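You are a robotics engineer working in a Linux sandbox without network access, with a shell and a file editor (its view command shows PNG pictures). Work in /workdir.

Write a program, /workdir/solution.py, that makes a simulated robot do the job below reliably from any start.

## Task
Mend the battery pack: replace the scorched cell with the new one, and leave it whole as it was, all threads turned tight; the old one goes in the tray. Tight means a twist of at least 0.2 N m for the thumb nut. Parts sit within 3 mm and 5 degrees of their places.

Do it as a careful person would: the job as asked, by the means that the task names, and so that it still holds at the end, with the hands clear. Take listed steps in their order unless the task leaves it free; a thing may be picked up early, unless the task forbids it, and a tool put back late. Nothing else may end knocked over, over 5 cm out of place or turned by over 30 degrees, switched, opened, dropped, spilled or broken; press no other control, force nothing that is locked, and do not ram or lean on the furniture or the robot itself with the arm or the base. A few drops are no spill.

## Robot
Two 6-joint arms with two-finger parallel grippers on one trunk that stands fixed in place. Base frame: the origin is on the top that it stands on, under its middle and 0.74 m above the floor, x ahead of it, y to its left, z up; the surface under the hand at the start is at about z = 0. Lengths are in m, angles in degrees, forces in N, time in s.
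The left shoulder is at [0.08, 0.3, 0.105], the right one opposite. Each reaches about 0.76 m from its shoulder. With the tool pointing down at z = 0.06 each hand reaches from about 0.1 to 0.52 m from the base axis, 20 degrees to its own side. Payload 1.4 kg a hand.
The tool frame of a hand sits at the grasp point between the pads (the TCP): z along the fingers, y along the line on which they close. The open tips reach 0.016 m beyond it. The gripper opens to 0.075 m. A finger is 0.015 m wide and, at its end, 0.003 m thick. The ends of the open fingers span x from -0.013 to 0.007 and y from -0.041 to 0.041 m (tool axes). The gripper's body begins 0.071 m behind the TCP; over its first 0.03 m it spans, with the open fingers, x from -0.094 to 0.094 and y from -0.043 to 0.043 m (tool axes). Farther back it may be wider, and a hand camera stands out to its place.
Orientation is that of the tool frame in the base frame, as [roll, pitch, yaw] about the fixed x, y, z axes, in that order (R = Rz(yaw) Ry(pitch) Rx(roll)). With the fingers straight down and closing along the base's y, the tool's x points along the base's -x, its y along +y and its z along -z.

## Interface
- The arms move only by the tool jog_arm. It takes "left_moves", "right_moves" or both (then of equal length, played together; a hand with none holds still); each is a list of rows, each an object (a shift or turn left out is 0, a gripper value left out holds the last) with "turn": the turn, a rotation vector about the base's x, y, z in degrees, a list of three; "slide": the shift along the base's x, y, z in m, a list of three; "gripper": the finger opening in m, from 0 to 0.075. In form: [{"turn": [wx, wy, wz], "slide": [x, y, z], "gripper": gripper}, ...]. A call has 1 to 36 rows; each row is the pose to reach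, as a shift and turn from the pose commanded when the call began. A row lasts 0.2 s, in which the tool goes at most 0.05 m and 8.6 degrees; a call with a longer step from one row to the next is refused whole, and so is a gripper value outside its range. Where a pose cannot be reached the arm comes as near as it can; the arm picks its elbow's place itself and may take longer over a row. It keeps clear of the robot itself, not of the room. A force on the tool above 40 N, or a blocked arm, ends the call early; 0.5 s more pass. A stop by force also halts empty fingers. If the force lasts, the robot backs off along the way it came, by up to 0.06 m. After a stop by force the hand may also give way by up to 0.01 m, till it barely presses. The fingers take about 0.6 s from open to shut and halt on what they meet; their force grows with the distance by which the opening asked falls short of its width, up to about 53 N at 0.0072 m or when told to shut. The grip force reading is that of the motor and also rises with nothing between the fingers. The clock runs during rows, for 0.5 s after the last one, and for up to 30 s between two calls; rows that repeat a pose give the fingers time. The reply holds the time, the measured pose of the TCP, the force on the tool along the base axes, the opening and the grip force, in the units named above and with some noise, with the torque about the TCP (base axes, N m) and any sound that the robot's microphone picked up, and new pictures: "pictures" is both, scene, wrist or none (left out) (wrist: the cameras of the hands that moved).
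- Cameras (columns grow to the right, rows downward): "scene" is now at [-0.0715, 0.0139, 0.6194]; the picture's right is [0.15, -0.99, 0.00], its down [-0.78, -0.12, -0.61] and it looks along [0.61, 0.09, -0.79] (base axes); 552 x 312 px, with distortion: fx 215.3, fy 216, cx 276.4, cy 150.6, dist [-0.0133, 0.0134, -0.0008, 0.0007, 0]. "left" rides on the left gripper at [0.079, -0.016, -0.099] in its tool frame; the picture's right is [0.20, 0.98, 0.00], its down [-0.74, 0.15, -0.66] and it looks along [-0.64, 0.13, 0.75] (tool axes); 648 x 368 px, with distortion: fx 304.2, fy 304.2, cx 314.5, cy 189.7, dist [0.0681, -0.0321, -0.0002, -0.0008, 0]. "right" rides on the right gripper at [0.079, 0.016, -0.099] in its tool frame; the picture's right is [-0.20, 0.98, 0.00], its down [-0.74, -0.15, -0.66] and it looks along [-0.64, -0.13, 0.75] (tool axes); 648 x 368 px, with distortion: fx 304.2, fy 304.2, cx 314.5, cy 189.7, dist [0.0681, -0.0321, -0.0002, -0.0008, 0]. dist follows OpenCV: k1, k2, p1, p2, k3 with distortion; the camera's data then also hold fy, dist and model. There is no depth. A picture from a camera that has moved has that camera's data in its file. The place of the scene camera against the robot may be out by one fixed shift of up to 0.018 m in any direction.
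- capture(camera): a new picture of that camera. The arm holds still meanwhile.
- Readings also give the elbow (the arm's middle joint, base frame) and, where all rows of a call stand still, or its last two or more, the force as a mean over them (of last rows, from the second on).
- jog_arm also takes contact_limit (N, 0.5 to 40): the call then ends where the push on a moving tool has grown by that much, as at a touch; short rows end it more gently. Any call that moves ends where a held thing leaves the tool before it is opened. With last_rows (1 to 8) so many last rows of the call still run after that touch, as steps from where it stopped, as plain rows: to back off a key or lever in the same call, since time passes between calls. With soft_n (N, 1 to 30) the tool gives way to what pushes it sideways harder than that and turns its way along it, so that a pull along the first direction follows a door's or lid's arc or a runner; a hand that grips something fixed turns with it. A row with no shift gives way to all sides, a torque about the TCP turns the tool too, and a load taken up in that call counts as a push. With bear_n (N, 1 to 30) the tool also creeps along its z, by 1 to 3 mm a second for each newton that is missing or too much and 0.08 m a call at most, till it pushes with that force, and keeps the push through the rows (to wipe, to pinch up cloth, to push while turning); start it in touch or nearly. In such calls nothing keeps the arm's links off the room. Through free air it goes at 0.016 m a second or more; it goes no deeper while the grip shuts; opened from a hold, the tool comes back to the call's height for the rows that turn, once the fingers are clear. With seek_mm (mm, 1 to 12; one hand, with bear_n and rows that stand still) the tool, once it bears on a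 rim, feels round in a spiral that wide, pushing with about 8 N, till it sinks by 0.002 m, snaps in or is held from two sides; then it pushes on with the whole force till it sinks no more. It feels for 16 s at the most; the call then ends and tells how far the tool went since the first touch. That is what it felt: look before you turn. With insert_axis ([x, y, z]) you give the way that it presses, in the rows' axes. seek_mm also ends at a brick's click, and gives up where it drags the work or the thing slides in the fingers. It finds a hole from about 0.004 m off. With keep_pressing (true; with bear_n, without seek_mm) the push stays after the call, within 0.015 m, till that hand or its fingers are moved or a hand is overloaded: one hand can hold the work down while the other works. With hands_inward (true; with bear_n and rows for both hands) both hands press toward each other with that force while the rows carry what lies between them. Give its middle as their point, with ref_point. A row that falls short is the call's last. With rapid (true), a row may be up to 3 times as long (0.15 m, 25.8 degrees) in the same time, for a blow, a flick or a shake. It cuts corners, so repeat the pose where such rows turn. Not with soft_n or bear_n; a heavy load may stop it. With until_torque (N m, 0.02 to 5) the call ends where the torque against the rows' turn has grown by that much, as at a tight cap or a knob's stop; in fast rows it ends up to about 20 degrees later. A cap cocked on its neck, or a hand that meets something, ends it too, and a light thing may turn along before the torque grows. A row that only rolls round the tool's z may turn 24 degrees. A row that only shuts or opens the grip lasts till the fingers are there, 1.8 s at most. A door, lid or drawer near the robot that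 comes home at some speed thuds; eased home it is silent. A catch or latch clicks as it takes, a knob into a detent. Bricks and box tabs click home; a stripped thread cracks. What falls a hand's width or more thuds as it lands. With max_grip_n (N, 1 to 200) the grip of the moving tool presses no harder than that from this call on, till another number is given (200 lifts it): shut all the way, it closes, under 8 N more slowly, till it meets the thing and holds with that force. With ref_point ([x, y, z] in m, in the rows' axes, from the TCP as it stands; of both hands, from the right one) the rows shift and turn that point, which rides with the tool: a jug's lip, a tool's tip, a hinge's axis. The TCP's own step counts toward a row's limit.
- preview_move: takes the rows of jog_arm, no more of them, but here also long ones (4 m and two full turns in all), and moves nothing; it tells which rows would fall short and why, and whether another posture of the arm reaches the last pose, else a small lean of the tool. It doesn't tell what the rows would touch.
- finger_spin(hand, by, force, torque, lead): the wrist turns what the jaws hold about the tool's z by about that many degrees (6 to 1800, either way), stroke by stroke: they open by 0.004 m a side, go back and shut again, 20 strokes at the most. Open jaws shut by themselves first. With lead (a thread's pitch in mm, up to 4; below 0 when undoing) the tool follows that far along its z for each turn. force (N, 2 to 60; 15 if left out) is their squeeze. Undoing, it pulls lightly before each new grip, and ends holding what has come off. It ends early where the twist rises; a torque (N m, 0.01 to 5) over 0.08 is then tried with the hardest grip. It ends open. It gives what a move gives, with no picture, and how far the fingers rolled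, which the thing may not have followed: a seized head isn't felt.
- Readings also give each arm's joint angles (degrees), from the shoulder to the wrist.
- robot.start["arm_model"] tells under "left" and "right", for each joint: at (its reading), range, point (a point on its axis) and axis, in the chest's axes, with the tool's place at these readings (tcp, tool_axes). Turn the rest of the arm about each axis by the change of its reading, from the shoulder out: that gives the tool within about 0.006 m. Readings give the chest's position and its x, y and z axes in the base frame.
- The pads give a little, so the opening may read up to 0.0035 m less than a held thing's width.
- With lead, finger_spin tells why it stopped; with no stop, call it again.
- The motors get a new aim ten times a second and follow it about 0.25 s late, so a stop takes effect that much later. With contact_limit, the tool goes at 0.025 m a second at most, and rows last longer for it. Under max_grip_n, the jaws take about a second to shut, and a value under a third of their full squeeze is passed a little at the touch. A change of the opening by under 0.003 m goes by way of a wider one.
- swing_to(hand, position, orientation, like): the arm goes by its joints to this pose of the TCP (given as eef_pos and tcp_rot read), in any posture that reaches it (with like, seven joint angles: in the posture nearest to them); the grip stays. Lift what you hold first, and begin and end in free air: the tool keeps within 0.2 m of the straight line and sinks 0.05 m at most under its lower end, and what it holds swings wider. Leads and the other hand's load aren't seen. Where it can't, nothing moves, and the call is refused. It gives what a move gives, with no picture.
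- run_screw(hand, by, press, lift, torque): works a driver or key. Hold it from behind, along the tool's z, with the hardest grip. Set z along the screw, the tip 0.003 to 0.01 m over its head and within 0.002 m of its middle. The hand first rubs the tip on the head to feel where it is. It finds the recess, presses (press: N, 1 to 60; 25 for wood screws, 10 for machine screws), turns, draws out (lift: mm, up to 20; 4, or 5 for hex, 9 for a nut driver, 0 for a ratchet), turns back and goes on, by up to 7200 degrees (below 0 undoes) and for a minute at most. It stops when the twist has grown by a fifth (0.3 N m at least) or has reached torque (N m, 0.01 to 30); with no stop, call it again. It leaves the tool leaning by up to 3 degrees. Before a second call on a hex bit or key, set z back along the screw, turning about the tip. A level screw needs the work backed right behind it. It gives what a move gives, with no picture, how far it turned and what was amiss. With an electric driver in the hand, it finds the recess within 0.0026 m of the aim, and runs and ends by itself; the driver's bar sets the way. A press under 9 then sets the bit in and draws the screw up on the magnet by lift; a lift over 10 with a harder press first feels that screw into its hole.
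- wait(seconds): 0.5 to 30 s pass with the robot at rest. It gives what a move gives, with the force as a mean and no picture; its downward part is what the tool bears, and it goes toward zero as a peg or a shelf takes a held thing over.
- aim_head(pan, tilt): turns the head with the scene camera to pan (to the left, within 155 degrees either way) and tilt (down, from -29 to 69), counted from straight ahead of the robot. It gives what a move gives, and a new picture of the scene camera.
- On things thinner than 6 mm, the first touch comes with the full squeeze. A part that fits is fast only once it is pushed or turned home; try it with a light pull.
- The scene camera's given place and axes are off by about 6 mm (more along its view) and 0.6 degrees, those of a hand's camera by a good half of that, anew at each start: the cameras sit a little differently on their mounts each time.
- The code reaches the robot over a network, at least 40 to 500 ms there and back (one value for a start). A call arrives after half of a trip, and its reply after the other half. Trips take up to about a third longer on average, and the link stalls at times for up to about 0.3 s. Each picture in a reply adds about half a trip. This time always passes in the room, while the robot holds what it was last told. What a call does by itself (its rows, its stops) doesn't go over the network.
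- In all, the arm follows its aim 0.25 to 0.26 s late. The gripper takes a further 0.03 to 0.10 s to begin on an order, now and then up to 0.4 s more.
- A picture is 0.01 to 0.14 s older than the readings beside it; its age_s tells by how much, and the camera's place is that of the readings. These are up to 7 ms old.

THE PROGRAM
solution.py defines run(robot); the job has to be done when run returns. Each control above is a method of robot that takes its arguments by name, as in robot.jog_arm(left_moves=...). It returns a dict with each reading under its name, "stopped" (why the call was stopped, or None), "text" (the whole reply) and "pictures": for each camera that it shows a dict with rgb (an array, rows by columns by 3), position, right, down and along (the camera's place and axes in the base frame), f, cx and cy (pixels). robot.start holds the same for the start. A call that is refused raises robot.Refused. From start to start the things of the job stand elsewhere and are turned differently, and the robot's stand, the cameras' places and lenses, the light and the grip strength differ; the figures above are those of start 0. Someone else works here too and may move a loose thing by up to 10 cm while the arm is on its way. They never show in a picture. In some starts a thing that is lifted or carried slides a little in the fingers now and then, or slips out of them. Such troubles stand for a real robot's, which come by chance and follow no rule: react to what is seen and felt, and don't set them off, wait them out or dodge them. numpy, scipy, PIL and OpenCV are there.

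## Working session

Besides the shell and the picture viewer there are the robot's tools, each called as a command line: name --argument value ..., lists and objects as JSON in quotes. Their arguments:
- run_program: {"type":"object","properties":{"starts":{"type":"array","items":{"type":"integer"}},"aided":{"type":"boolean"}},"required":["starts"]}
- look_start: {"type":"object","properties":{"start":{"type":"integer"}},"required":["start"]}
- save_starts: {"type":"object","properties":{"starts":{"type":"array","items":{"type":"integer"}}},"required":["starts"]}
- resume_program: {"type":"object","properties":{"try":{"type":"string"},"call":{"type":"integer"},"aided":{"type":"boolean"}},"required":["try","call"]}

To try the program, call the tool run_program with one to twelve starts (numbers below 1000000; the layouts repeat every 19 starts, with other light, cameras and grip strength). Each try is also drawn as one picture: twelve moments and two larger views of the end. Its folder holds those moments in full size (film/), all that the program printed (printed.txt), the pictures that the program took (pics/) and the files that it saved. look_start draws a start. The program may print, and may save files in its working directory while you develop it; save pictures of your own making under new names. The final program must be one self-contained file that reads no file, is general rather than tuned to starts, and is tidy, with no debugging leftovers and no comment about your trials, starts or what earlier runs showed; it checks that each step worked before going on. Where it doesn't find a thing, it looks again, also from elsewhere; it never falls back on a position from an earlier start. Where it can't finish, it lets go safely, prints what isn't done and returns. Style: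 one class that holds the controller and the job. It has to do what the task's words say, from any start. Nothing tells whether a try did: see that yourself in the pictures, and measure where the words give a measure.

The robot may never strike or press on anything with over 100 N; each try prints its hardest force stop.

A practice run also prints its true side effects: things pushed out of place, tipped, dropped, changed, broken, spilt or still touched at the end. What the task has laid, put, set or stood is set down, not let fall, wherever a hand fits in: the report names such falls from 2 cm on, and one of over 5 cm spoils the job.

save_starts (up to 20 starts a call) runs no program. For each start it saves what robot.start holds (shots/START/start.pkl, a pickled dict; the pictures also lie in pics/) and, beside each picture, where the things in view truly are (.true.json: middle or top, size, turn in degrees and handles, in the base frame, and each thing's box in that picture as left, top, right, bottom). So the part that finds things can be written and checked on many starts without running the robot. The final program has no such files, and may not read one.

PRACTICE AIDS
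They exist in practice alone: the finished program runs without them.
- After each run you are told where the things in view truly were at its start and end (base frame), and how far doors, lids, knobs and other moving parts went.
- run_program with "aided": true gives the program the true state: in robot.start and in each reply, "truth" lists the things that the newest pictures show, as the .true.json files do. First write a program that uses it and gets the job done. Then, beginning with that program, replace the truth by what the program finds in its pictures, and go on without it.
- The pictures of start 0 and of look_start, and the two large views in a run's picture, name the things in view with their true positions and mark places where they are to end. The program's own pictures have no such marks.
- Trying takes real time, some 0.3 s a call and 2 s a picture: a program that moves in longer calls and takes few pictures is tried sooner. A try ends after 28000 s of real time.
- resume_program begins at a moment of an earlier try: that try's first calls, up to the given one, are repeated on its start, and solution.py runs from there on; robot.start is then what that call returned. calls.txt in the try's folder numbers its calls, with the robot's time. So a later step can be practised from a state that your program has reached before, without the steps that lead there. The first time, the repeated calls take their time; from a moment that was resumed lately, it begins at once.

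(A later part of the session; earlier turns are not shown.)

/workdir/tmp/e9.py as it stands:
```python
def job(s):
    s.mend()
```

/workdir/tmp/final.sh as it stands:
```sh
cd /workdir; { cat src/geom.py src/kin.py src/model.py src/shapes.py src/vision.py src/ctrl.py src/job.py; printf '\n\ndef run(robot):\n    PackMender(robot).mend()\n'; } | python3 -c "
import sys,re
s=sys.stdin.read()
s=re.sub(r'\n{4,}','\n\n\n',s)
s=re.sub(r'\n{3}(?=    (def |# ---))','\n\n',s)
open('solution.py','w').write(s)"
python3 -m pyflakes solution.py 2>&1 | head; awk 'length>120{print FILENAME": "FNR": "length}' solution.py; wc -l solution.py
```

```bash
cd /workdir; head -110 runs/051_start87/log.txt | cut -c1-200; sed -n 300,352p src/job.py
```

```text
#73 t=817 r=0 MARK fit_nut 0
#74 t=822 r=2 travel to [ 398. -399.   52.] [-15.  28.  86.  67.  -2.  -1.] room 1000 miss [-0.7 -1.4 -1.1  0.1 -0.2  0.1]
    truth base(329,-252,47 y-8 t0) cell(340,-254,39 y47 t180) cell(363,-257,39 y-8 t0) cell(386,-261,39 y-8 t180) spacer(329,-252,67 y-8 t0) board(328,-258,96 y-8 t47)
#75 t=822 r=5 sight nut 0  True 0.85 106 [ 9.  -1.7 -1.4 -0.   0.3  0. ] at [ 407.  -400.7   -1.4]
#76 t=826 r=7 travel to [ 407. -401.   51.] [-15.  30.  84.  67.  -2.  -1.] room 1000 miss [-0.5  0.   0.1  0.   0.1  0.1]
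#77 t=826 r=8 sight nut 0  True 0.95 121 [ 0.8 -1.2 -1.5 -0.1  0.4  0. ] at [ 407.9 -401.9   -2.9]
#78 t=829 r=9 move [ 408.1 -401.9   30.6] miss [ 0.2 -0.5  0.8 -0.2  0.1 -0.2] F [-0.1, 0.7, 0.0]
#79 t=829 r=11 refine nut 0 0.83 119 [ 0.4  0.  -0.6  0.   0.  -0. ]
#80 t=832 r=12 move [ 408.6 -401.9   20. ] miss [-0.6  0.1 -1.  -0.1  0.1  0.1] F [3.6, -1.1, 0.5]
#81 t=834 r=13 move [ 408.6 -401.9   20. ] miss [ 0.4 -0.4  0.1 -0.1 -0.1  0.1] F [1.4, -0.1, 1.0]
#82 t=836 r=14 grip 0.000 tool [ 408.4 -401.6   19.8] F [0.6, 0.5, -0.1] [-0.03, 0.0, -0.04] gap 0.0234 38.2
#83 t=844 r=19 travel to [ 255. -244.  130.] [ 30. -19. 120.  80.  -2. -99.] room 1000 miss [ 1.9  1.5  1.7 -0.1 -0.2  0. ]
    truth cell(272,-244,39 y-8 t0) cell(295,-247,39 y-8 t180) cell(317,-251,39 y-8 t0) nut(246,-245,116 y26 t1)
#84 t=844 r=21 in hand nut 0 0.88 93 [-0.1 -0.7 -0.9  0.   0.   0. ] [-0.4 -0.7 22.4]
#84 t=844 r=32 pack poor 0.39 174 [ 1.4  8.7 -1.5 -0.  -0.   0.1]
#85 t=859 r=41 travel to [ 301. -265.  145.] [ 10.  -5. 105.  72.  -2.  -2.] room 1000 miss [-1.6  0.5  0.3  0.7 -0.5 -0.2]
    truth nut(294,-264,133 y-90 t10)
#86 t=859 r=59 pack poor 0.43 152 [ 7.9  1.2  4.7 -2.6 -0.4 -0.1]
#86 t=859 r=76 pack poor 0.47 178 [  7.8   1.2   4.5  -0.5   4.  179.9]
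#86 t=859 r=97 pack poor 0.43 152 [ 7.7  1.2  4.5 -2.6 -0.3 -0. ]
#86 t=859 r=113 pack poor 0.46 178 [  7.7   1.2   4.4  -0.4   4.  179.9]
#87 t=893 r=129 travel to [ 326. -290.  145.] [  6.  -2. 101.  78.   7. -65.] room 27 miss [-0.1 -0.1 -1.1  0.1 -0.1  0.5]
    truth nut(319,-288,134 y-31 t11)
#88 t=893 r=146 pack poor 0.55 416 [ 1.1  1.9  0.6 -0.1 -0.1  0.3]
#88 t=893 r=164 pack poor 0.55 404 [   1.1    1.6    1.1    0.3   -0.  -179.8]
#88 t=893 r=188 pack poor 0.55 415 [ 1.1  1.9  0.5 -0.1 -0.1  0.3]
#88 t=893 r=207 pack poor 0.55 403 [   1.1    1.6    1.1    0.3   -0.  -179.8]
#89 t=930 r=234 travel to [ 311. -231.  145.] [ 14.  -3. 102.  76. -10.  61.] room 1000 miss [ 0.9 -0.8  1.2 -0.1  0.  -0.5]
    truth nut(301,-228,131 y-150 t11)
#90 t=930 r=257 pack poor 0.39 259 [ 1.7  2.   0.4 -0.1  0.   0.3]
#90 t=930 r=278 pack poor 0.36 239 [   1.7    2.     0.3   -0.1   -0.1 -179.7]
#90 t=930 r=301 pack poor 0.39 258 [ 1.7  2.   0.5 -0.1  0.   0.3]
#90 t=930 r=324 pack poor 0.36 240 [   1.7    2.     0.5    0.4   -0.3 -179.6]
#91 t=964 r=351 travel to [ 294. -280.  155.] [  7.  -8. 105.  74.  -1.  -5.] room 29 miss [-0.7  0.2 -0.6 -0.   0.4  0.3]
    truth nut(286,-279,143 y-90 t11)
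#92 t=964 r=369 pack poor 0.33 117 [ 1.7  2.4 -1.  -0.   0.1  0.5]
#92 t=964 r=387 pack poor 0.35 155 [  8.4   0.1  11.5  -3.6   3.9 179.4]
#92 t=964 r=410 pack poor 0.30 130 [15.9 -0.3  4.3 -3.1 -0.9 -0.1]
#92 t=964 r=425 pack poor 0.36 159 [  8.2   0.1  11.3  -3.3   3.9 179.4]
#93 t=997 r=453 travel to [ 304. -116.  155.] [38.  8. 89. 74. -1. -4.] room 38 miss [ 1.2  0.7  0.7 -0.3 -0.2 -0.1]
    truth nut(296,-117,141 y-60 t10)
#94 t=997 r=461 pack poor 0.54 73 [ -9.  -14.   -4.3  -2.    1.7  -0.2]
#94 t=997 r=467 pack poor 0.50 73 [  3.3 -15.6  -3.5   2.2   3.4 179.7]
#94 t=997 r=476 pack poor 0.21 22 [ 98.6 -25.4   0.3  -0.3  -0.6 168.4]
#94 t=997 r=482 pack poor 0.16 20 [ 81.3 -18.4  -2.2   0.2   0.5 -12.1]
#95 t=1028 r=506 travel to [ 457. -270.  147.] [ 5. 18. 78. 64. -4.  8.] room 30 miss [ 0.2 -1.  -0.6 -0.2  0.  -0. ]
    truth nut(450,-268,135 y-104 t20)
#96 t=1028 r=510 pack poor 0.29 27 [16.5 -3.3  0.7  0.  -0.4  0.1]
#96 t=1028 r=513 pack poor 0.32 33 [ 19.9  -3.5   1.   -0.8  -0.  179.9]
#96 t=1028 r=525 pack poor 0.23 33 [ 280.1  258.3    0.1   -0.     0.4 -131.3]
#96 t=1028 r=534 pack poor 0.15 37 [305.5 229.1  -3.   -0.1   0.7  41.8]
#97 t=1058 r=560 travel to [ 464. -116.  147.] [25. 31. 60. 70. -1. -2.] room 1000 miss [-1.3  1.1 -0.9  0.3  0.3  0.2]
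    truth nut(460,-118,135 y-75 t20)
#98 t=1058 r=562 pack poor 0.00 0 [0. 0. 0. 0. 0. 0.]
#98 t=1058 r=563 pack poor 0.00 0 [  0.   0.   0.   0.   0. 180.]
#98 t=1058 r=576 pack poor 0.19 45 [ 280.8  338.6   -0.7    0.1    0.1 -132.4]
#98 t=1058 r=586 pack poor 0.21 48 [281.8 339.2  -1.1   0.2  -0.   47.3]
#99 t=1087 r=602 travel to [ 160. -126.  155.] [ 65. -14. 109.  78.   4. -37.] room 1000 miss [-0.5 -0.4  1.1  0.1 -0.  -0.1]
    truth nut(155,-125,140 y0 t10)
#100 t=1087 r=604 pack poor 0.00 0 [0. 0. 0. 0. 0. 0.]
#100 t=1087 r=606 pack poor 0.00 0 [  0.   0.   0.   0.   0. 180.]
#100 t=1087 r=619 pack poor 0.07 22 [ 44.4 306.7   1.7   0.8  -0.8  57.5]
#100 t=1087 r=627 pack poor 0.06 8 [  87.8  245.3    0.5   -0.1   -0.4 -112.5]
#101 t=1115 r=642 travel to [304.  44. 147.] [56. 25. 68. 67. -0. -2.] room 1000 miss [ 1.6 -0.5 -1.2 -0.3  0.  -0.4]
    truth nut(298,46,133 y-44 t20)
#102 t=1115 r=643 pack poor 0.00 0 [0. 0. 0. 0. 0. 0.]
#102 t=1115 r=644 pack poor 0.00 0 [  0.   0.   0.   0.   0. 180.]
#102 t=1115 r=662 pack poor 0.08 42 [ 78.6 291.7   1.3  -0.4  -0.2  69.5]
#102 t=1115 r=677 pack poor 0.08 45 [  78.4  290.8    0.6    0.4   -0.3 -110. ]
#103 t=1148 r=696 travel to [433.  13. 148.] [40. 32. 62. 58. -0. -1.] room 1000 miss [-0.2  1.8  0.4  0.3 -0.   0.3]
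    truth nut(431,13,133 y-59 t30)
#104 t=1148 r=698 pack poor 0.00 0 [0. 0. 0. 0. 0. 0.]
#104 t=1148 r=698 pack poor 0.00 0 [  0.   0.   0.   0.   0. 180.]
#104 t=1148 r=715 pack poor 0.17 46 [ 306.7  293.7   -0.4    0.2    0.2 -156.9]
#104 t=1148 r=727 pack poor 0.20 52 [320.  276.8   2.4  -0.2  -0.5  19.4]
#105 t=1182 r=751 travel to [136.  39. 147.] [78.  9. 90. 62. -3.  6.] room 1000 miss [-1.1 -1.5  2.4  0.1 -0.4 -0.2]
    truth nut(133,43,128 y-29 t20)
#106 t=1182 r=753 pack poor 0.00 0 [0. 0. 0. 0. 0. 0.]
#106 t=1182 r=753 pack poor 0.00 0 [  0.   0.   0.   0.   0. 180.]
#106 t=1182 r=769 pack poor 0.08 36 [-50.5 254.9   1.2  -0.3  -0.3  47.5]
#106 t=1182 r=781 pack poor 0.12 57 [ -44.7  260.     2.7    0.5   -0.7 -133.6]
#107 t=1213 r=807 travel to [330. 148. 127.] [ 55.  34.  64.  47.  19. -25.] room 1000 miss [-0.2  1.5 -3.3 -0.   0.2  0.5]
    truth nut(326,152,114 y-12 t40)
#108 t=1213 r=810 pack poor 0.00 0 [0. 0. 0. 0. 0. 0.]
#108 t=1213 r=811 pack poor 0.00 0 [  0.   0.   0.   0.   0. 180.]
#108 t=1213 r=830 pack poor 0.19 36 [ 195.3  419.4    2.1    0.4   -0.1 -129.5]
#108 t=1213 r=838 pack poor 0.17 32 [197.3 421.1   0.9  -0.1  -0.4  50.6]
#109 t=1245 r=860 travel to [150. 148. 127.] [77. 16. 92. 33.  7. -7.] room 1000 miss [ 0.6 -1.5  0.7  0.  -0.3 -0.4]
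    truth nut(147,155,109 y-11 t40)
#110 t=1245 r=861 pack poor 0.00 0 [0. 0. 0. 0. 0. 0.]
#110 t=1245 r=862 pack poor 0.00 0 [  0.   0.   0.   0.   0. 180.]
#110 t=1245 r=883 pack poor 0.11 35 [-266.5  512.7   -1.7   -0.2    0.1  -61.2]
#110 t=1245 r=900 pack poor 0.11 34 [-265.5  510.1   -0.1   -0.1    0.   119. ]
Trying again: the pack can't be found
#111 t=1278 r=927 move [149.4 149.6 141.8] miss [-0.8 -0.9  1.9 -0.2  0.  -0. ] F [0.8, 3.1, 1.8]
#112 t=1286 r=935 travel to [ 340. -379.   42.] [-16.  15. 107.  59.  -2.   7.] room 1000 miss [ 1.1  0.6 -1.4  0.4 -0.   0. ]
    truth nut(328,-377,32 y-125 t1)
#113 t=1286 r=937 in hand nut 0 0.86 94 [ 1.6  0.1 -1.3  0.   0.   0. ] [ 1.2 -0.6 21.1]
#114 t=1290 r=939 touch [ 341.3 -379.9   17.1] miss [ 0.1  0.4 -2.4  0.1 -0.1  0.1] F [-0.3, -0.3, 1.9]
#115 t=1292 r=941 touch [ 341.2 -380.3   19. ] miss [-0.1  0.2 -0.8 -0.1  0.  -0. ] F [-0.8, 0.9, -0.1]
#116 t=1293 r=942 grip 0.037 tool [ 341.4 -380.3   19.8] F [-1.3, 0.9, 0.0] [0.0, 0.01, 0.03] gap 0.0374 0.1
#117 t=1295 r=943 move [ 341.4 -380.3   59.8] miss [-1.8  0.   1.4 -0.1 -0.3 -0.1] F [3.2, -0.8, 0.3]
#118 t=1297 r=944 travel to [ 340. -380.   52.] [-16.  15. 105.  62.  -2.   7.] room 1000 miss [ 1.9 -0.7  0.2 -0.1 -0.5  0.2]
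    truth nut(331,-377,8 y-125 t0)
#119 t=1297 r=946 sight nut 0  True 0.92 114 [ 0.7 -0.8 -2.9  0.1  0.3  0. ] at [ 340.7 -380.8   -2.9]
#120 t=1300 r=947 move [ 340.8 -380.8   30.6] miss [-0.4 -0.4 -2.3  0.2  0.7 -0.1] F [1.2, -0.7, 0.1]
#121 t=1300 r=949 refine nut 0 0.83 118 [ 1.  -0.2 -0.7 -0.1  0.2  0. ]
#122 t=1304 r=951 move [ 341.9 -381.    19.9] miss [ 0.7 -0.1  0.9 -0.2 -0.1 -0. ] F [0.6, -0.3, 0.4]
#123 t=1305 r=951 move [ 341.9 -381.    19.9] miss [-2.1  0.6 -1.7  0.   0.4 -0. ] F [0.8, 0.8, 0.7]
#124 t=1308 r=953 grip 0.000 tool [ 343.8 -381.5   21.6] F [0.1, 0.2, 0.3] [0.0, -0.02, 0.0] gap 0.0232 34.3
        """Grips a part that sits in the pack."""
        chosen = grasps[slack(self.joints_for(raised(self.seat(name) @ grasps, 0.035))).argmax()]
        self.hover(lambda: self.eased(raised(self.seat(name) @ chosen, 0.04)), grip=2 * bounds(shape)[0, 3] + 0.014)
        self.move(raised(self.seat(name) @ chosen, 0.004))
        self.watch_pack()
        self.settle(self.seat(name) @ chosen)
        self.hold(name, shape, self.seat(name))

    def feel_in(self, turn):
        """Feels the held part, turned so, into the mouth of its seat, at the likeliest spots first; gives the goal."""
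        name = self.held.name
        mouth, across = self.berth(name)[2] * MM, np.arange(-4, 4.1, 0.25) * MM
        spots = np.stack(combine(across, across, [0], [0], [0], np.linspace(-1.5, 1.5, 13) * DEG), -1)
        chance = np.exp(-np.linalg.norm(spots * [1, 1, 0, 0, 0, 0.2], axis=1) / MM)
        scale = [1, 1, 0, 0, 0, 0.15 * (not self.held.shape[0, 7])]
        for _ in range(10):
            goal = self.seat(name) @ turn @ inverse(self.held.frame)
            aim = nudged(goal, spots[chance.argmax()])
            self.move(raised(aim, mouth + 4 * MM), pace=0.008)
            self.settle(raised(aim, mouth + 4 * MM), 0.5 * MM)
            self.move(raised(aim, mouth - 8 * MM), pace=0.003, touch=True)
            reached = difference(self.tool(), goal)
            if reached[2] < mouth - 4.5 * MM:
                return nudged(goal, reached * np.sign(scale))
            chance *= 1 - 0.95 * np.exp(-(np.linalg.norm((spots - reached) * scale, axis=1) / (1.1 * MM)) ** 4)
            self.move(raised(aim, mouth + 8 * MM), pace=0.008)
            self.unsettle(0.002, 1.5)
            self.watch_pack(support=0.68)
        raise RuntimeError(f"the {name} doesn't go in")

    def on_stud(self):
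        """Whether the held nut is seen round its stud, and not beside it."""
        self.unsettle(0.002, 1.5)
        return self.watch_pack(0.04) and \
            np.linalg.norm(difference(self.tool() @ self.held.frame, self.seat(self.held.name))[:2]) < 0.005

    def insert(self, turn):
        """Lowers the held part, turned so, into its seat, swaying it where it sticks, and lets it go."""
        name, goal = self.held.name, self.feel_in(turn)
        for sway in (2 * MM, 4 * MM, None):
            self.move(raised(goal, -5 * MM), pace=0.004, touch=True)
            if difference(self.tool(), goal)[2] < 3 * MM:
                self.move(raised(self.tool(), -MM), touch=True)
                if name.startswith("nut") and not self.on_stud():
                    break
                return self.release()
            if sway:
                angle = np.arange(1, 17) * np.pi / 4
                ring = shifted(np.cos(angle) * sway, np.sin(angle) * sway) @ raised(self.tool(), -2 * MM)
                self.follow(self.joints_for(ring), touch=True)
        self.move(raised(self.tool(), (self.berth(name)[2] + 8) * MM - difference(self.tool(), goal)[2]), pace=0.005)
        self.unsettle(0.006, 4)
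        raise RuntimeError(f"the {name} doesn't go home")
```

```bash
cd /workdir; grep -n -A3 'MARK' runs/050_start87/log.txt | cut -c1-200 | head -30; wc -l runs/050_start87/calls.txt; sed -n '268,276p' runs/050_start87/calls.txt | cut -c1-150; grep -n truth runs/050_start87/log.txt | tail -12 | cut -c1-220
```

```text
12:#9 t=654 r=23 MARK ready
13:#9 t=654 r=23 MARK fit_lid
14-#10 t=658 r=25 travel to [ 117. -142.   65.] [ 58. -20. 135.  66.  -2.  78.] room 1000 miss [-1.4  0.5 -0.3  0.2  0.5  0.3]
15-#11 t=658 r=29 sight board  True 0.75 305 [4.9 0.1 1.3 0.2 0.3 0.2] at [ 122.9 -138.9   13.8]
16-#12 t=664 r=31 move [ 122.2 -141.9   44.8] miss [ 0.4  0.8  0.8  0.3 -0.2  0.1] F [1.7, 1.9, 0.8]
--
88:#73 t=817 r=154 MARK fit_nut 0
89-#74 t=822 r=156 travel to [ 398. -399.   52.] [-15.  27.  87.  67.  -2.  -1.] room 1000 miss [-0.1 -0.2 -3.2  0.3  0.3 -0. ]
90-    truth board(327,-254,81 y-9 t0)
91-#75 t=822 r=158 sight nut 0  True 0.88 106 [ 8.5 -2.3 -0.8 -0.   0.1  0. ] at [ 406.5 -401.3   -0.8]
--
113:#92 t=859 r=197 MARK fit_nut 1
114-#93 t=867 r=200 travel to [ 401. -141.   52.] [23. 32. 80. 69. -2. 30.] room 1000 miss [ 0.5 -0.9 -1.1 -0.4  0.2  0. ]
115-#94 t=867 r=203 sight nut 1  True 0.73 91 [ 6.8  1.  -0.  -0.1  0.   0. ] at [ 407.8 -140.    -0. ]
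116-#95 t=871 r=204 move [ 407.8 -140.    33.5] miss [ 2.3 -0.7  1.4  0.1 -0.4  0. ] F [-4.4, -1.6, 0.2]
--
135:#109 t=899 r=237 MARK end
308 runs/050_start87/calls.txt
268 809.9 s jog_arm
269 812.2 s jog_arm
270 813.9 s jog_arm
271 815.2 s jog_arm
272 817.2 s jog_arm
273 821.7 s jog_arm
274 822.1 s capture
275 824.8 s jog_arm
276 825.3 s capture
37:    truth spacer(317,-297,109 y-9 t1)
41:    truth spacer(328,-255,108 y-9 t1)
53:    truth spacer(328,-254,67 y-9 t0)
60:    truth board(196,-143,23 y0 t2)
67:    truth board(199,-140,8 y-1 t0)
75:    truth board(321,-298,109 y-9 t1)
79:    truth board(329,-256,109 y-9 t1)
90:    truth board(327,-254,81 y-9 t0)
100:    truth nut(249,-245,118 y26 t1)
108:    truth nut(247,-242,89 y26 t0)
121:    truth nut(407,-268,113 y-109 t0)
130:    truth nut(409,-266,89 y-108 t0)
```

View /workdir/runs/051_start87/film.png

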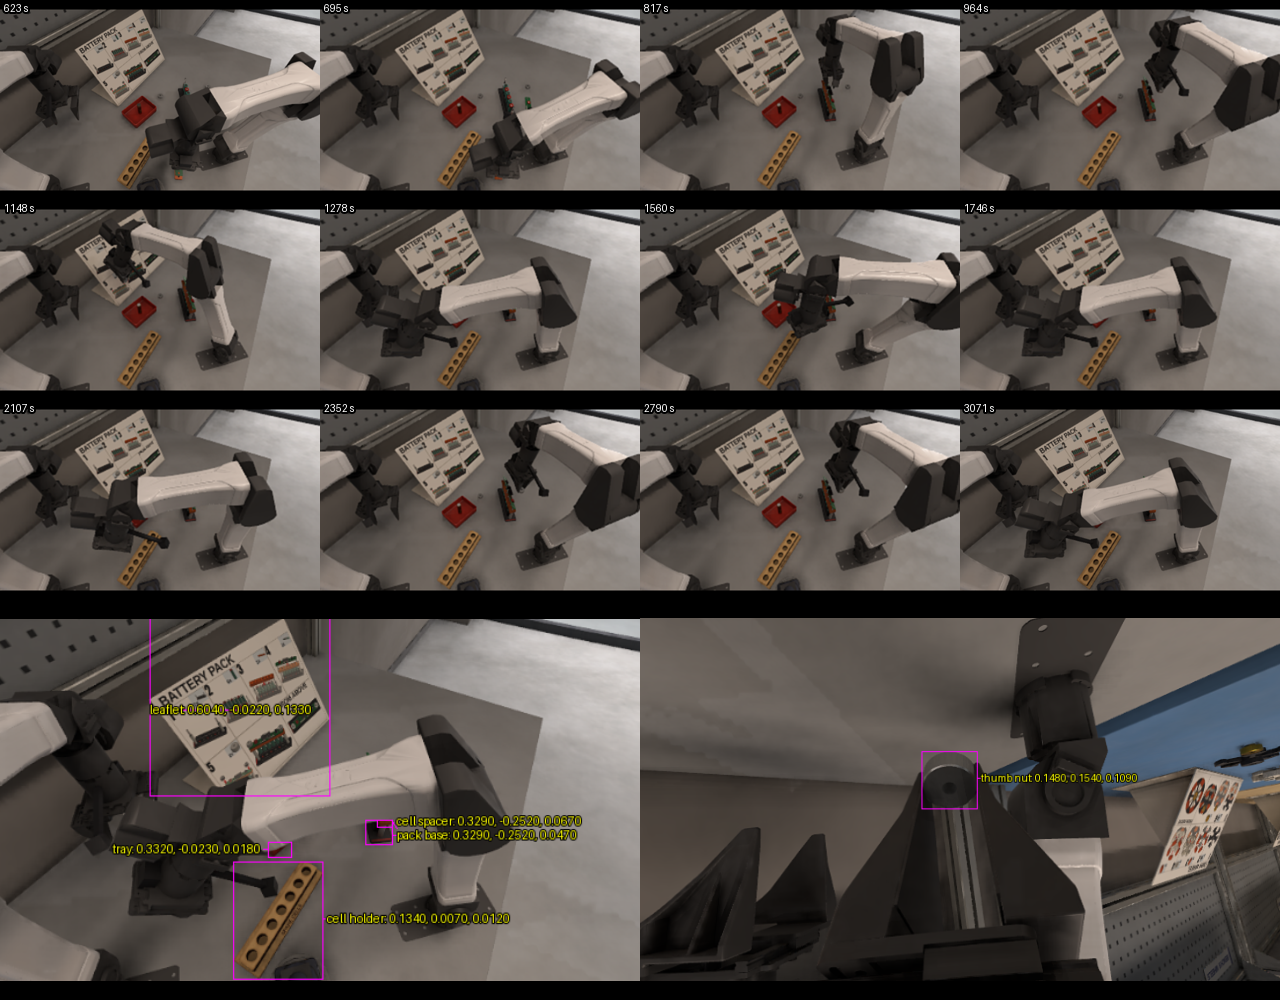

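```bash
cd /workdir; OUT=tmp/devsol.py python3 tmp/mk.py tmp/e9.py; (timeout 100 python3 tmp/fake.py 9 2>&1 | tail -3 | cut -c1-200); bash tmp/final.sh; cp solution.py tmp/final_052.py; rm -rf tmp/src_052; cp -r src tmp/src_052; python3 -c "import solution; print('ok')"; tail -5 solution.py
```

```text
#262 t=778 r=27 MARK <lambda>
#263 t=780 r=27 travel to [ 308. -263.  169.] [ 8. -3. 97. 77. -1.  8.] room 1000 miss [ 0. -0.  0. -0.  0.  0.]
The pack is mended.
python3.13: No module named pyflakes
1821 solution.py
ok
        print("The pack is mended.")


def run(robot):
    PackMender(robot).mend()
```

run_program --starts '[82,83,86,88,90,91,98,103,104,106]'

```text
start 82: the program ran to its end; ended at 1406 s after 452 calls; force stops 0; side effects: none; picture: runs/052_start82/film.png
truly, at the start (base frame, m): pack base middle [0.423, -0.157, 0.047], turned -39.0 degrees; cell middle [0.378, -0.121, 0.038], turned -39.0 degrees; cell middle [0.396, -0.136, 0.038], turned -39.0 degrees; cell middle [0.414, -0.15, 0.038], turned -39.0 degrees; cell middle [0.231, -0.295, 0.033], turned -59.0 degrees; cell middle [0.45, -0.179, 0.038], turned -39.0 degrees; cell middle [0.468, -0.193, 0.038], turned -39.0 degrees; cell spacer middle [0.423, -0.157, 0.067], turned -39.0 degrees; contact board middle [0.423, -0.157, 0.081], turned -39.0 degrees; thumb nut middle [0.359, -0.106, 0.083], turned -39.0 degrees; thumb nut middle [0.487, -0.209, 0.083], turned -39.0 degrees; scorched cell middle [0.432, -0.164, 0.038], turned -39.0 degrees; pack scrap top [0.304, 0.021, 0.004], turned -45.0 degrees; tray middle [0.304, 0.021, 0.018], turned -45.0 degrees; cell holder middle [0.17, -0.028, 0.012], turned -45.0 degrees; leaflet middle [0.664, -0.077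, 0.133], turned -40.0 degrees
truly, at the end (base frame, m): pack base middle [0.426, -0.16, 0.047], turned -40.0 degrees; cell middle [0.382, -0.123, 0.038], turned -40.0 degrees; cell middle [0.4, -0.137, 0.038], turned -40.0 degrees; cell middle [0.417, -0.152, 0.038], turned -40.0 degrees; cell middle [0.435, -0.167, 0.038], turned 9.0 degrees; cell middle [0.452, -0.182, 0.038], turned -40.0 degrees; cell middle [0.47, -0.197, 0.038], turned -40.0 degrees; cell spacer middle [0.426, -0.16, 0.067], turned -40.0 degrees; contact board middle [0.426, -0.16, 0.081], turned -40.0 degrees; thumb nut middle [0.363, -0.107, 0.083], turned -9.0 degrees; thumb nut middle [0.489, -0.212, 0.083], turned 39.0 degrees; scorched cell middle [0.304, 0.026, 0.037], turned 138.0 degrees; pack scrap top [0.304, 0.021, 0.004], turned -45.0 degrees; tray middle [0.304, 0.021, 0.018], turned -45.0 degrees; cell holder middle [0.17, -0.028, 0.012], turned -45.0 degrees; leaflet middle [0.664, -0.077, 0.133], turned -40.0 degrees
The pack is mended.

start 83: the program ran to its end; ended at 1219 s after 457 calls; force stops 0; side effects: none; picture: runs/052_start83/film.png
truly, at the start (base frame, m): pack base middle [0.434, -0.23, 0.047], turned -79.0 degrees; cell middle [0.424, -0.174, 0.038], turned -79.0 degrees; cell middle [0.428, -0.196, 0.038], turned -79.0 degrees; cell middle [0.432, -0.219, 0.038], turned -79.0 degrees; cell middle [0.187, -0.181, 0.033], turned 102.0 degrees; cell middle [0.441, -0.264, 0.038], turned -79.0 degrees; cell middle [0.445, -0.287, 0.038], turned -79.0 degrees; cell spacer middle [0.434, -0.23, 0.067], turned -79.0 degrees; contact board middle [0.434, -0.23, 0.081], turned -79.0 degrees; thumb nut middle [0.419, -0.15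, 0.083], turned -79.0 degrees; thumb nut middle [0.45, -0.311, 0.083], turned -79.0 degrees; scorched cell middle [0.437, -0.242, 0.038], turned -79.0 degrees; pack scrap top [0.339, 0.057, 0.004], turned -45.0 degrees; tray middle [0.339, 0.057, 0.018], turned -45.0 degrees; cell holder middle [0.205, 0.007, 0.012], turned -45.0 degrees; leaflet middle [0.691, -0.015, 0.133], turned -45.0 degrees
truly, at the end (base frame, m): pack base middle [0.435, -0.231, 0.047], turned -80.0 degrees; cell middle [0.424, -0.175, 0.038], turned -79.0 degrees; cell middle [0.429, -0.197, 0.038], turned -79.0 degrees; cell middle [0.433, -0.22, 0.038], turned -79.0 degrees; cell middle [0.437, -0.242, 0.038], turned 157.0 degrees; cell middle [0.441, -0.265, 0.038], turned -80.0 degrees; cell middle [0.445, -0.287, 0.038], turned -80.0 degrees; cell spacer middle [0.435, -0.231, 0.067], turned -80.0 degrees; contact board middle [0.435, -0.231, 0.081], turned -80.0 degrees; thumb nut middle [0.42, -0.15, 0.083], turned 56.0 degrees; thumb nut middle [0.45, -0.312, 0.083], turned 54.0 degrees; scorched cell middle [0.34, 0.058, 0.037], turned -24.0 degrees; pack scrap top [0.339, 0.057, 0.004], turned -45.0 degrees; tray middle [0.339, 0.057, 0.018], turned -45.0 degrees; cell holder middle [0.205, 0.007, 0.012], turned -45.0 degrees; leaflet middle [0.691, -0.015, 0.133], turned -45.0 degrees
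The pack is mended.

start 86: the program ran to its end; ended at 1128 s after 411 calls; force stops 0; side effects: none; picture: runs/052_start86/film.png
truly, at the start (base frame, m): pack base middle [0.3, -0.205, 0.047], turned -38.0 degrees; cell middle [0.424, -0.147, 0.033], turned 142.0 degrees; cell spacer middle [0.3, -0.205, 0.067], turned -38.0 degrees; contact board middle [0.3, -0.205, 0.081], turned -38.0 degrees; thumb nut middle [0.236, -0.154, 0.083], turned -38.0 degrees; thumb nut middle [0.364, -0.256, 0.083], turned -38.0 degrees; pack scrap top [0.396, -0.014, 0.004], turned -59.0 degrees; tray middle [0.396, -0.014, 0.018], turned -59.0 degrees; cell holder middle [0.17, 0.042, 0.012], turned -45.0 degrees; leaflet middle [0.669, -0.017, 0.133], turned -48.0 degrees
truly, at the end (base frame, m): pack base middle [0.3, -0.204, 0.047], turned -39.0 degrees; cell middle [0.255, -0.169, 0.038], turned -38.0 degrees; cell middle [0.273, -0.183, 0.038], turned -39.0 degrees; cell middle [0.291, -0.198, 0.038], turned -39.0 degrees; cell middle [0.309, -0.212, 0.038], turned 122.0 degrees; cell middle [0.327, -0.226, 0.038], turned -39.0 degrees; cell middle [0.345, -0.24, 0.038], turned -39.0 degrees; cell spacer middle [0.3, -0.205, 0.067], turned -39.0 degrees; contact board middle [0.3, -0.205, 0.081], turned -39.0 degrees; thumb nut middle [0.236, -0.153, 0.083], turned 169.0 degrees; thumb nut middle [0.364, -0.255, 0.083], turned 87.0 degrees; scorched cell middle [0.365, -0.016, 0.037], turned 135.0 degrees; pack scrap top [0.396, -0.014, 0.004], turned -59.0 degrees; tray middle [0.396, -0.014, 0.018], turned -59.0 degrees; cell holder middle [0.17, 0.042, 0.012], turned -45.0 degrees; leaflet middle [0.669, -0.017, 0.133], turned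 -48.0 degrees
The pack is mended.

start 88: the program ran to its end; ended at 1327 s after 475 calls; force stops 0; side effects: none; picture: runs/052_start88/film.png
truly, at the start (base frame, m): pack base middle [0.261, -0.038, 0.047], turned -90.0 degrees; cell middle [0.26, 0.02, 0.038], turned -90.0 degrees; cell middle [0.261, -0.003, 0.038], turned -90.0 degrees; cell middle [0.261, -0.026, 0.038], turned -90.0 degrees; cell middle [0.365, 0.064, 0.033], turned 83.0 degrees; cell middle [0.261, -0.072, 0.038], turned -90.0 degrees; cell middle [0.261, -0.095, 0.038], turned -90.0 degrees; cell spacer middle [0.261, -0.038, 0.067], turned -90.0 degrees; contact board middle [0.261, -0.038, 0.081], turned -90.0 degrees; thumb nut middle [0.26, 0.044, 0.083], turned -90.0 degrees; thumb nut middle [0.261, -0.12, 0.083], turned -90.0 degrees; scorched cell middle [0.261, -0.049, 0.038], turned -90.0 degrees; pack scrap top [0.552, 0.156, 0.004], turned -135.0 degrees; cell holder middle [0.502, 0.29, 0.012], turned -135.0 degrees; tray middle [0.552, 0.156, 0.018], turned -135.0 degrees; leaflet middle [0.558, -0.124, 0.133], turned -136.0 degrees
truly, at the end (base frame, m): pack base middle [0.265, -0.036, 0.047], turned -90.0 degrees; cell middle [0.264, 0.021, 0.038], turned -90.0 degrees; cell middle [0.265, -0.002, 0.038], turned -90.0 degrees; cell middle [0.265, -0.025, 0.038], turned -90.0 degrees; cell middle [0.265, -0.048, 0.038], turned 132.0 degrees; cell middle [0.265, -0.071, 0.038], turned -90.0 degrees; cell middle [0.265, -0.093, 0.038], turned -90.0 degrees; cell spacer middle [0.265, -0.036, 0.067], turned -90.0 degrees; contact board middle [0.264, -0.036, 0.081], turned -90.0 degrees; thumb nut middle [0.265, 0.046, 0.083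], turned 163.0 degrees; thumb nut middle [0.265, -0.118, 0.083], turned 76.0 degrees; scorched cell middle [0.557, 0.163, 0.037], turned 45.0 degrees; pack scrap top [0.552, 0.156, 0.004], turned -135.0 degrees; leaflet middle [0.558, -0.124, 0.133], turned -136.0 degrees; tray middle [0.552, 0.156, 0.018], turned -135.0 degrees; cell holder middle [0.502, 0.29, 0.012], turned -135.0 degrees
The pack is mended.

start 90: the program ran to its end; ended at 1286 s after 453 calls; force stops 1, the hardest at 40 N; side effects: none; picture: runs/052_start90/film.png
truly, at the start (base frame, m): pack base middle [0.439, -0.197, 0.047], turned -21.0 degrees; cell middle [0.386, -0.176, 0.038], turned -21.0 degrees; cell middle [0.407, -0.185, 0.038], turned -21.0 degrees; cell middle [0.429, -0.193, 0.038], turned -21.0 degrees; cell middle [0.245, -0.172, 0.033], turned -71.0 degrees; cell middle [0.472, -0.209, 0.038], turned -21.0 degrees; cell spacer middle [0.439, -0.197, 0.067], turned -21.0 degrees; contact board middle [0.439, -0.197, 0.081], turned -21.0 degrees; thumb nut middle [0.363, -0.168, 0.083], turned -21.0 degrees; thumb nut middle [0.516, -0.226, 0.083], turned -21.0 degrees; scorched cell middle [0.45, -0.201, 0.038], turned -21.0 degrees; pack scrap top [0.343, 0.001, 0.004], turned 133.0 degrees; tray middle [0.343, 0.001, 0.018], turned 133.0 degrees; cell holder middle [0.205, 0.007, 0.012], turned -45.0 degrees; leaflet middle [0.729, -0.099, 0.133], turned -38.0 degrees
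truly, at the end (base frame, m): pack base middle [0.441, -0.198, 0.047], turned -21.0 degrees; cell middle [0.388, -0.178, 0.038], turned -20.0 degrees; cell middle [0.409, -0.187, 0.038], turned -21.0 degrees; cell middle [0.431, -0.195, 0.038], turned -20.0 degrees; cell middle [0.452, -0.203, 0.038], turned 29.0 degrees; cell middle [0.474, -0.211, 0.038], turned -21.0 degrees; cell middle [0.495, -0.219, 0.038], turned -21.0 degrees; cell spacer middle [0.441, -0.199, 0.067], turned -21.0 degrees; contact board middle [0.441, -0.199, 0.081], turned -21.0 degrees; thumb nut middle [0.365, -0.169, 0.083], turned 177.0 degrees; thumb nut middle [0.518, -0.227, 0.083], turned 118.0 degrees; scorched cell middle [0.338, -0.006, 0.037], turned -39.0 degrees; pack scrap top [0.343, 0.001, 0.004], turned 133.0 degrees; tray middle [0.343, 0.001, 0.018], turned 133.0 degrees; cell holder middle [0.205, 0.007, 0.012], turned -45.0 degrees; leaflet middle [0.729, -0.099, 0.133], turned -38.0 degrees
The pack is mended.

start 91: the program ran to its end; ended at 1413 s after 447 calls; force stops 0; side effects: none; picture: runs/052_start91/film.png
truly, at the start (base frame, m): pack base middle [0.303, -0.221, 0.047], turned -42.0 degrees; cell middle [0.317, -0.057, 0.033], turned 15.0 degrees; cell spacer middle [0.303, -0.221, 0.067], turned -42.0 degrees; contact board middle [0.303, -0.221, 0.081], turned -42.0 degrees; thumb nut middle [0.243, -0.166, 0.083], turned -42.0 degrees; thumb nut middle [0.364, -0.276, 0.083], turned -42.0 degrees; pack scrap top [0.407, -0.159, 0.004], turned 127.0 degrees; tray middle [0.407, -0.159, 0.018], turned 127.0 degrees; cell holder middle [0.134, 0.007, 0.012], turned -45.0 degrees; leaflet middle [0.652, -0.07,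 0.133], turned -44.0 degrees
truly, at the end (base frame, m): pack base middle [0.309, -0.227, 0.047], turned -48.0 degrees; cell middle [0.27, -0.184, 0.038], turned -46.0 degrees; cell middle [0.286, -0.201, 0.038], turned -46.0 degrees; cell middle [0.301, -0.218, 0.038], turned -47.0 degrees; cell middle [0.317, -0.235, 0.038], turned 167.0 degrees; cell middle [0.332, -0.252, 0.038], turned -48.0 degrees; cell middle [0.348, -0.269, 0.038], turned -46.0 degrees; cell spacer middle [0.309, -0.227, 0.067], turned -47.0 degrees; contact board middle [0.308, -0.226, 0.081], turned -48.0 degrees; thumb nut middle [0.253, -0.166, 0.083], turned 7.0 degrees; thumb nut middle [0.364, -0.287, 0.083], turned 86.0 degrees; scorched cell middle [0.429, -0.152, 0.037], turned 119.0 degrees; pack scrap top [0.427, -0.154, 0.004], turned 115.0 degrees; tray middle [0.427, -0.154, 0.018], turned 115.0 degrees; cell holder middle [0.134, 0.007, 0.012], turned -45.0 degrees; leaflet middle [0.652, -0.07, 0.133], turned -44.0 degrees
The pack is mended.

start 98: the program ran to its end; ended at 1316 s after 427 calls; force stops 0; side effects: none; picture: runs/052_start98/film.png
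truly, at the start (base frame, m): pack base middle [0.347, -0.276, 0.047], turned -48.0 degrees; cell middle [0.329, -0.14, 0.033], turned 104.0 degrees; cell spacer middle [0.347, -0.276, 0.067], turned -48.0 degrees; contact board middle [0.347, -0.276, 0.081], turned -48.0 degrees; thumb nut middle [0.292, -0.215, 0.083], turned -48.0 degrees; thumb nut middle [0.402, -0.336, 0.083], turned -48.0 degrees; pack scrap top [0.304, 0.021, 0.004], turned -45.0 degrees; tray middle [0.304, 0.021, 0.018], turned -45.0 degrees; cell holder middle [0.17, -0.028, 0.012], turned -45.0 degrees; leaflet middle [0.706, -0.157, 0.133], turned -63.0 degrees
truly, at the end (base frame, m): pack base middle [0.345, -0.278, 0.047], turned -47.0 degrees; cell middle [0.307, -0.236, 0.038], turned -48.0 degrees; cell middle [0.322, -0.253, 0.038], turned -48.0 degrees; cell middle [0.338, -0.269, 0.038], turned -47.0 degrees; cell middle [0.353, -0.286, 0.038], turned 54.0 degrees; cell middle [0.369, -0.303, 0.038], turned -47.0 degrees; cell middle [0.384, -0.32, 0.038], turned -48.0 degrees; cell spacer middle [0.345, -0.278, 0.067], turned -47.0 degrees; contact board middle [0.345, -0.278, 0.081], turned -47.0 degrees; thumb nut middle [0.29, -0.217, 0.083], turned -33.0 degrees; thumb nut middle [0.401, -0.338, 0.083], turned 128.0 degrees; scorched cell middle [0.299, 0.028, 0.037], turned 166.0 degrees; pack scrap top [0.304, 0.021, 0.004], turned -45.0 degrees; tray middle [0.304, 0.021, 0.018], turned -45.0 degrees; cell holder middle [0.17, -0.028, 0.012], turned -45.0 degrees; leaflet middle [0.706, -0.157, 0.133], turned -63.0 degrees
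The pack is mended.

start 103: the program ran to its end; ended at 1256 s after 470 calls; force stops 0; side effects: none; picture: runs/052_start103/film.png
truly, at the start (base frame, m): pack base middle [0.184, -0.015, 0.047], turned -178.0 degrees; cell middle [0.577, 0.237, 0.033], turned 99.0 degrees; cell spacer middle [0.184, -0.015, 0.067], turned -178.0 degrees; contact board middle [0.184, -0.015, 0.081], turned -178.0 degrees; thumb nut middle [0.266, -0.011, 0.083], turned -178.0 degrees; thumb nut middle [0.102, -0.018, 0.083], turned -178.0 degrees; pack scrap top [0.395, 0.078, 0.004], turned -121.0 degrees; cell holder middle [0.502, 0.29, 0.012], turned -135.0 degrees; tray middle [0.395, 0.078, 0.018], turned -121.0 degrees; leaflet middle [0.51, -0.118, 0.133], turned -125.0 degrees
truly, at the end (base frame, m): pack base middle [0.185, -0.009, 0.047], turned -177.0 degrees; cell middle [0.242, -0.005, 0.038], turned -177.0 degrees; cell middle [0.219, -0.007, 0.038], turned -177.0 degrees; cell middle [0.196, -0.008, 0.038], turned -177.0 degrees; cell middle [0.173, -0.009, 0.038], turned -175.0 degrees; cell middle [0.15, -0.01, 0.038], turned -177.0 degrees; cell middle [0.128, -0.012, 0.038], turned -178.0 degrees; cell spacer middle [0.185, -0.008, 0.067], turned -177.0 degrees; contact board middle [0.185, -0.008, 0.081], turned -177.0 degrees; thumb nut middle [0.267, -0.004, 0.083], turned -59.0 degrees; thumb nut middle [0.103, -0.013, 0.083], turned -89.0 degrees; scorched cell middle [0.402, 0.082, 0.037], turned 65.0 degrees; pack scrap top [0.395, 0.078, 0.004], turned -121.0 degrees; tray middle [0.395, 0.078, 0.018], turned -121.0 degrees; leaflet middle [0.51, -0.118, 0.133], turned -125.0 degrees; cell holder middle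 [0.502, 0.29, 0.012], turned -135.0 degrees
The pack is mended.

start 104: the program ran to its end; ended at 1270 s after 456 calls; force stops 1, the hardest at 40 N; side effects: none; picture: runs/052_start104/film.png
truly, at the start (base frame, m): pack base middle [0.378, -0.263, 0.047], turned -3.0 degrees; cell middle [0.123, -0.15, 0.033], turned -90.0 degrees; cell spacer middle [0.378, -0.263, 0.067], turned -3.0 degrees; contact board middle [0.378, -0.263, 0.081], turned -3.0 degrees; thumb nut middle [0.296, -0.259, 0.083], turned -3.0 degrees; thumb nut middle [0.46, -0.266, 0.083], turned -3.0 degrees; pack scrap top [0.313, -0.016, 0.004], turned 155.0 degrees; tray middle [0.313, -0.016, 0.018], turned 155.0 degrees; cell holder middle [0.134, 0.007, 0.012], turned -45.0 degrees; leaflet middle [0.641, -0.023, 0.133], turned -48.0 degrees
truly, at the end (base frame, m): pack base middle [0.379, -0.263, 0.047], turned -3.0 degrees; cell spacer middle [0.379, -0.263, 0.067], turned -3.0 degrees; contact board middle [0.379, -0.263, 0.081], turned -3.0 degrees; thumb nut middle [0.297, -0.258, 0.083], turned -149.0 degrees; thumb nut middle [0.461, -0.267, 0.083], turned 171.0 degrees; scorched cell middle [0.313, -0.017, 0.037], turned 155.0 degrees; pack scrap top [0.313, -0.016, 0.004], turned 155.0 degrees; tray middle [0.313, -0.016, 0.018], turned 155.0 degrees; cell holder middle [0.134, 0.007, 0.012], turned -45.0 degrees; leaflet middle [0.641, -0.023, 0.133], turned -48.0 degrees
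Trying again: the hand was stopped at a nut (stopped in row 4 (right hand): the force on the tool passed its limit at 40 N (the readings are from after the stop); the commanded pose is now the measured one)
The pack is mended.

start 106: the program ran to its end; ended at 1286 s after 463 calls; force stops 0; side effects: none; picture: runs/052_start106/film.png
truly, at the start (base frame, m): pack base middle [0.449, -0.249, 0.047], turned -14.0 degrees; cell middle [0.393, -0.234, 0.038], turned -14.0 degrees; cell middle [0.415, -0.24, 0.038], turned -14.0 degrees; cell middle [0.438, -0.246, 0.038], turned -14.0 degrees; cell middle [0.345, -0.171, 0.033], turned -47.0 degrees; cell middle [0.482, -0.257, 0.038], turned -14.0 degrees; cell middle [0.505, -0.263, 0.038], turned -14.0 degrees; cell spacer middle [0.449, -0.249, 0.067], turned -14.0 degrees; contact board middle [0.449, -0.249, 0.081], turned -14.0 degrees; thumb nut middle [0.369, -0.228, 0.083], turned -14.0 degrees; thumb nut middle [0.528, -0.269, 0.083], turned -14.0 degrees; scorched cell middle [0.46, -0.251, 0.038], turned -14.0 degrees; pack scrap top [0.332, -0.023, 0.004], turned 122.0 degrees; tray middle [0.332, -0.023, 0.018], turned 122.0 degrees; cell holder middle [0.134, 0.007, 0.012], turned -45.0 degrees; leaflet middle [0.604, -0.022, 0.133], turned -48.0 degrees
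truly, at the end (base frame, m): pack base middle [0.449, -0.25, 0.047], turned -15.0 degrees; cell middle [0.394, -0.236, 0.038], turned -15.0 degrees; cell middle [0.416, -0.241, 0.038], turned -15.0 degrees; cell middle [0.438, -0.247, 0.038], turned -15.0 degrees; cell middle [0.46, -0.253, 0.038], turned 34.0 degrees; cell middle [0.482, -0.259, 0.038], turned -15.0 degrees; cell middle [0.505, -0.265, 0.038], turned -14.0 degrees; cell spacer middle [0.449, -0.251, 0.067], turned -15.0 degrees; contact board middle [0.449, -0.251, 0.081], turned -15.0 degrees; thumb nut middle [0.37, -0.229, 0.083], turned -121.0 degrees; thumb nut middle [0.528, -0.271, 0.083], turned -174.0 degrees; scorched cell middle [0.33, -0.024, 0.037], turned 122.0 degrees; pack scrap top [0.332, -0.023, 0.004], turned 122.0 degrees; tray middle [0.332, -0.023, 0.018], turned 122.0 degrees; leaflet middle [0.604, -0.022, 0.133], turned -48.0 degrees; cell holder middle [0.134, 0.007, 0.012], turned -45.0 degrees
The pack is mended.
```

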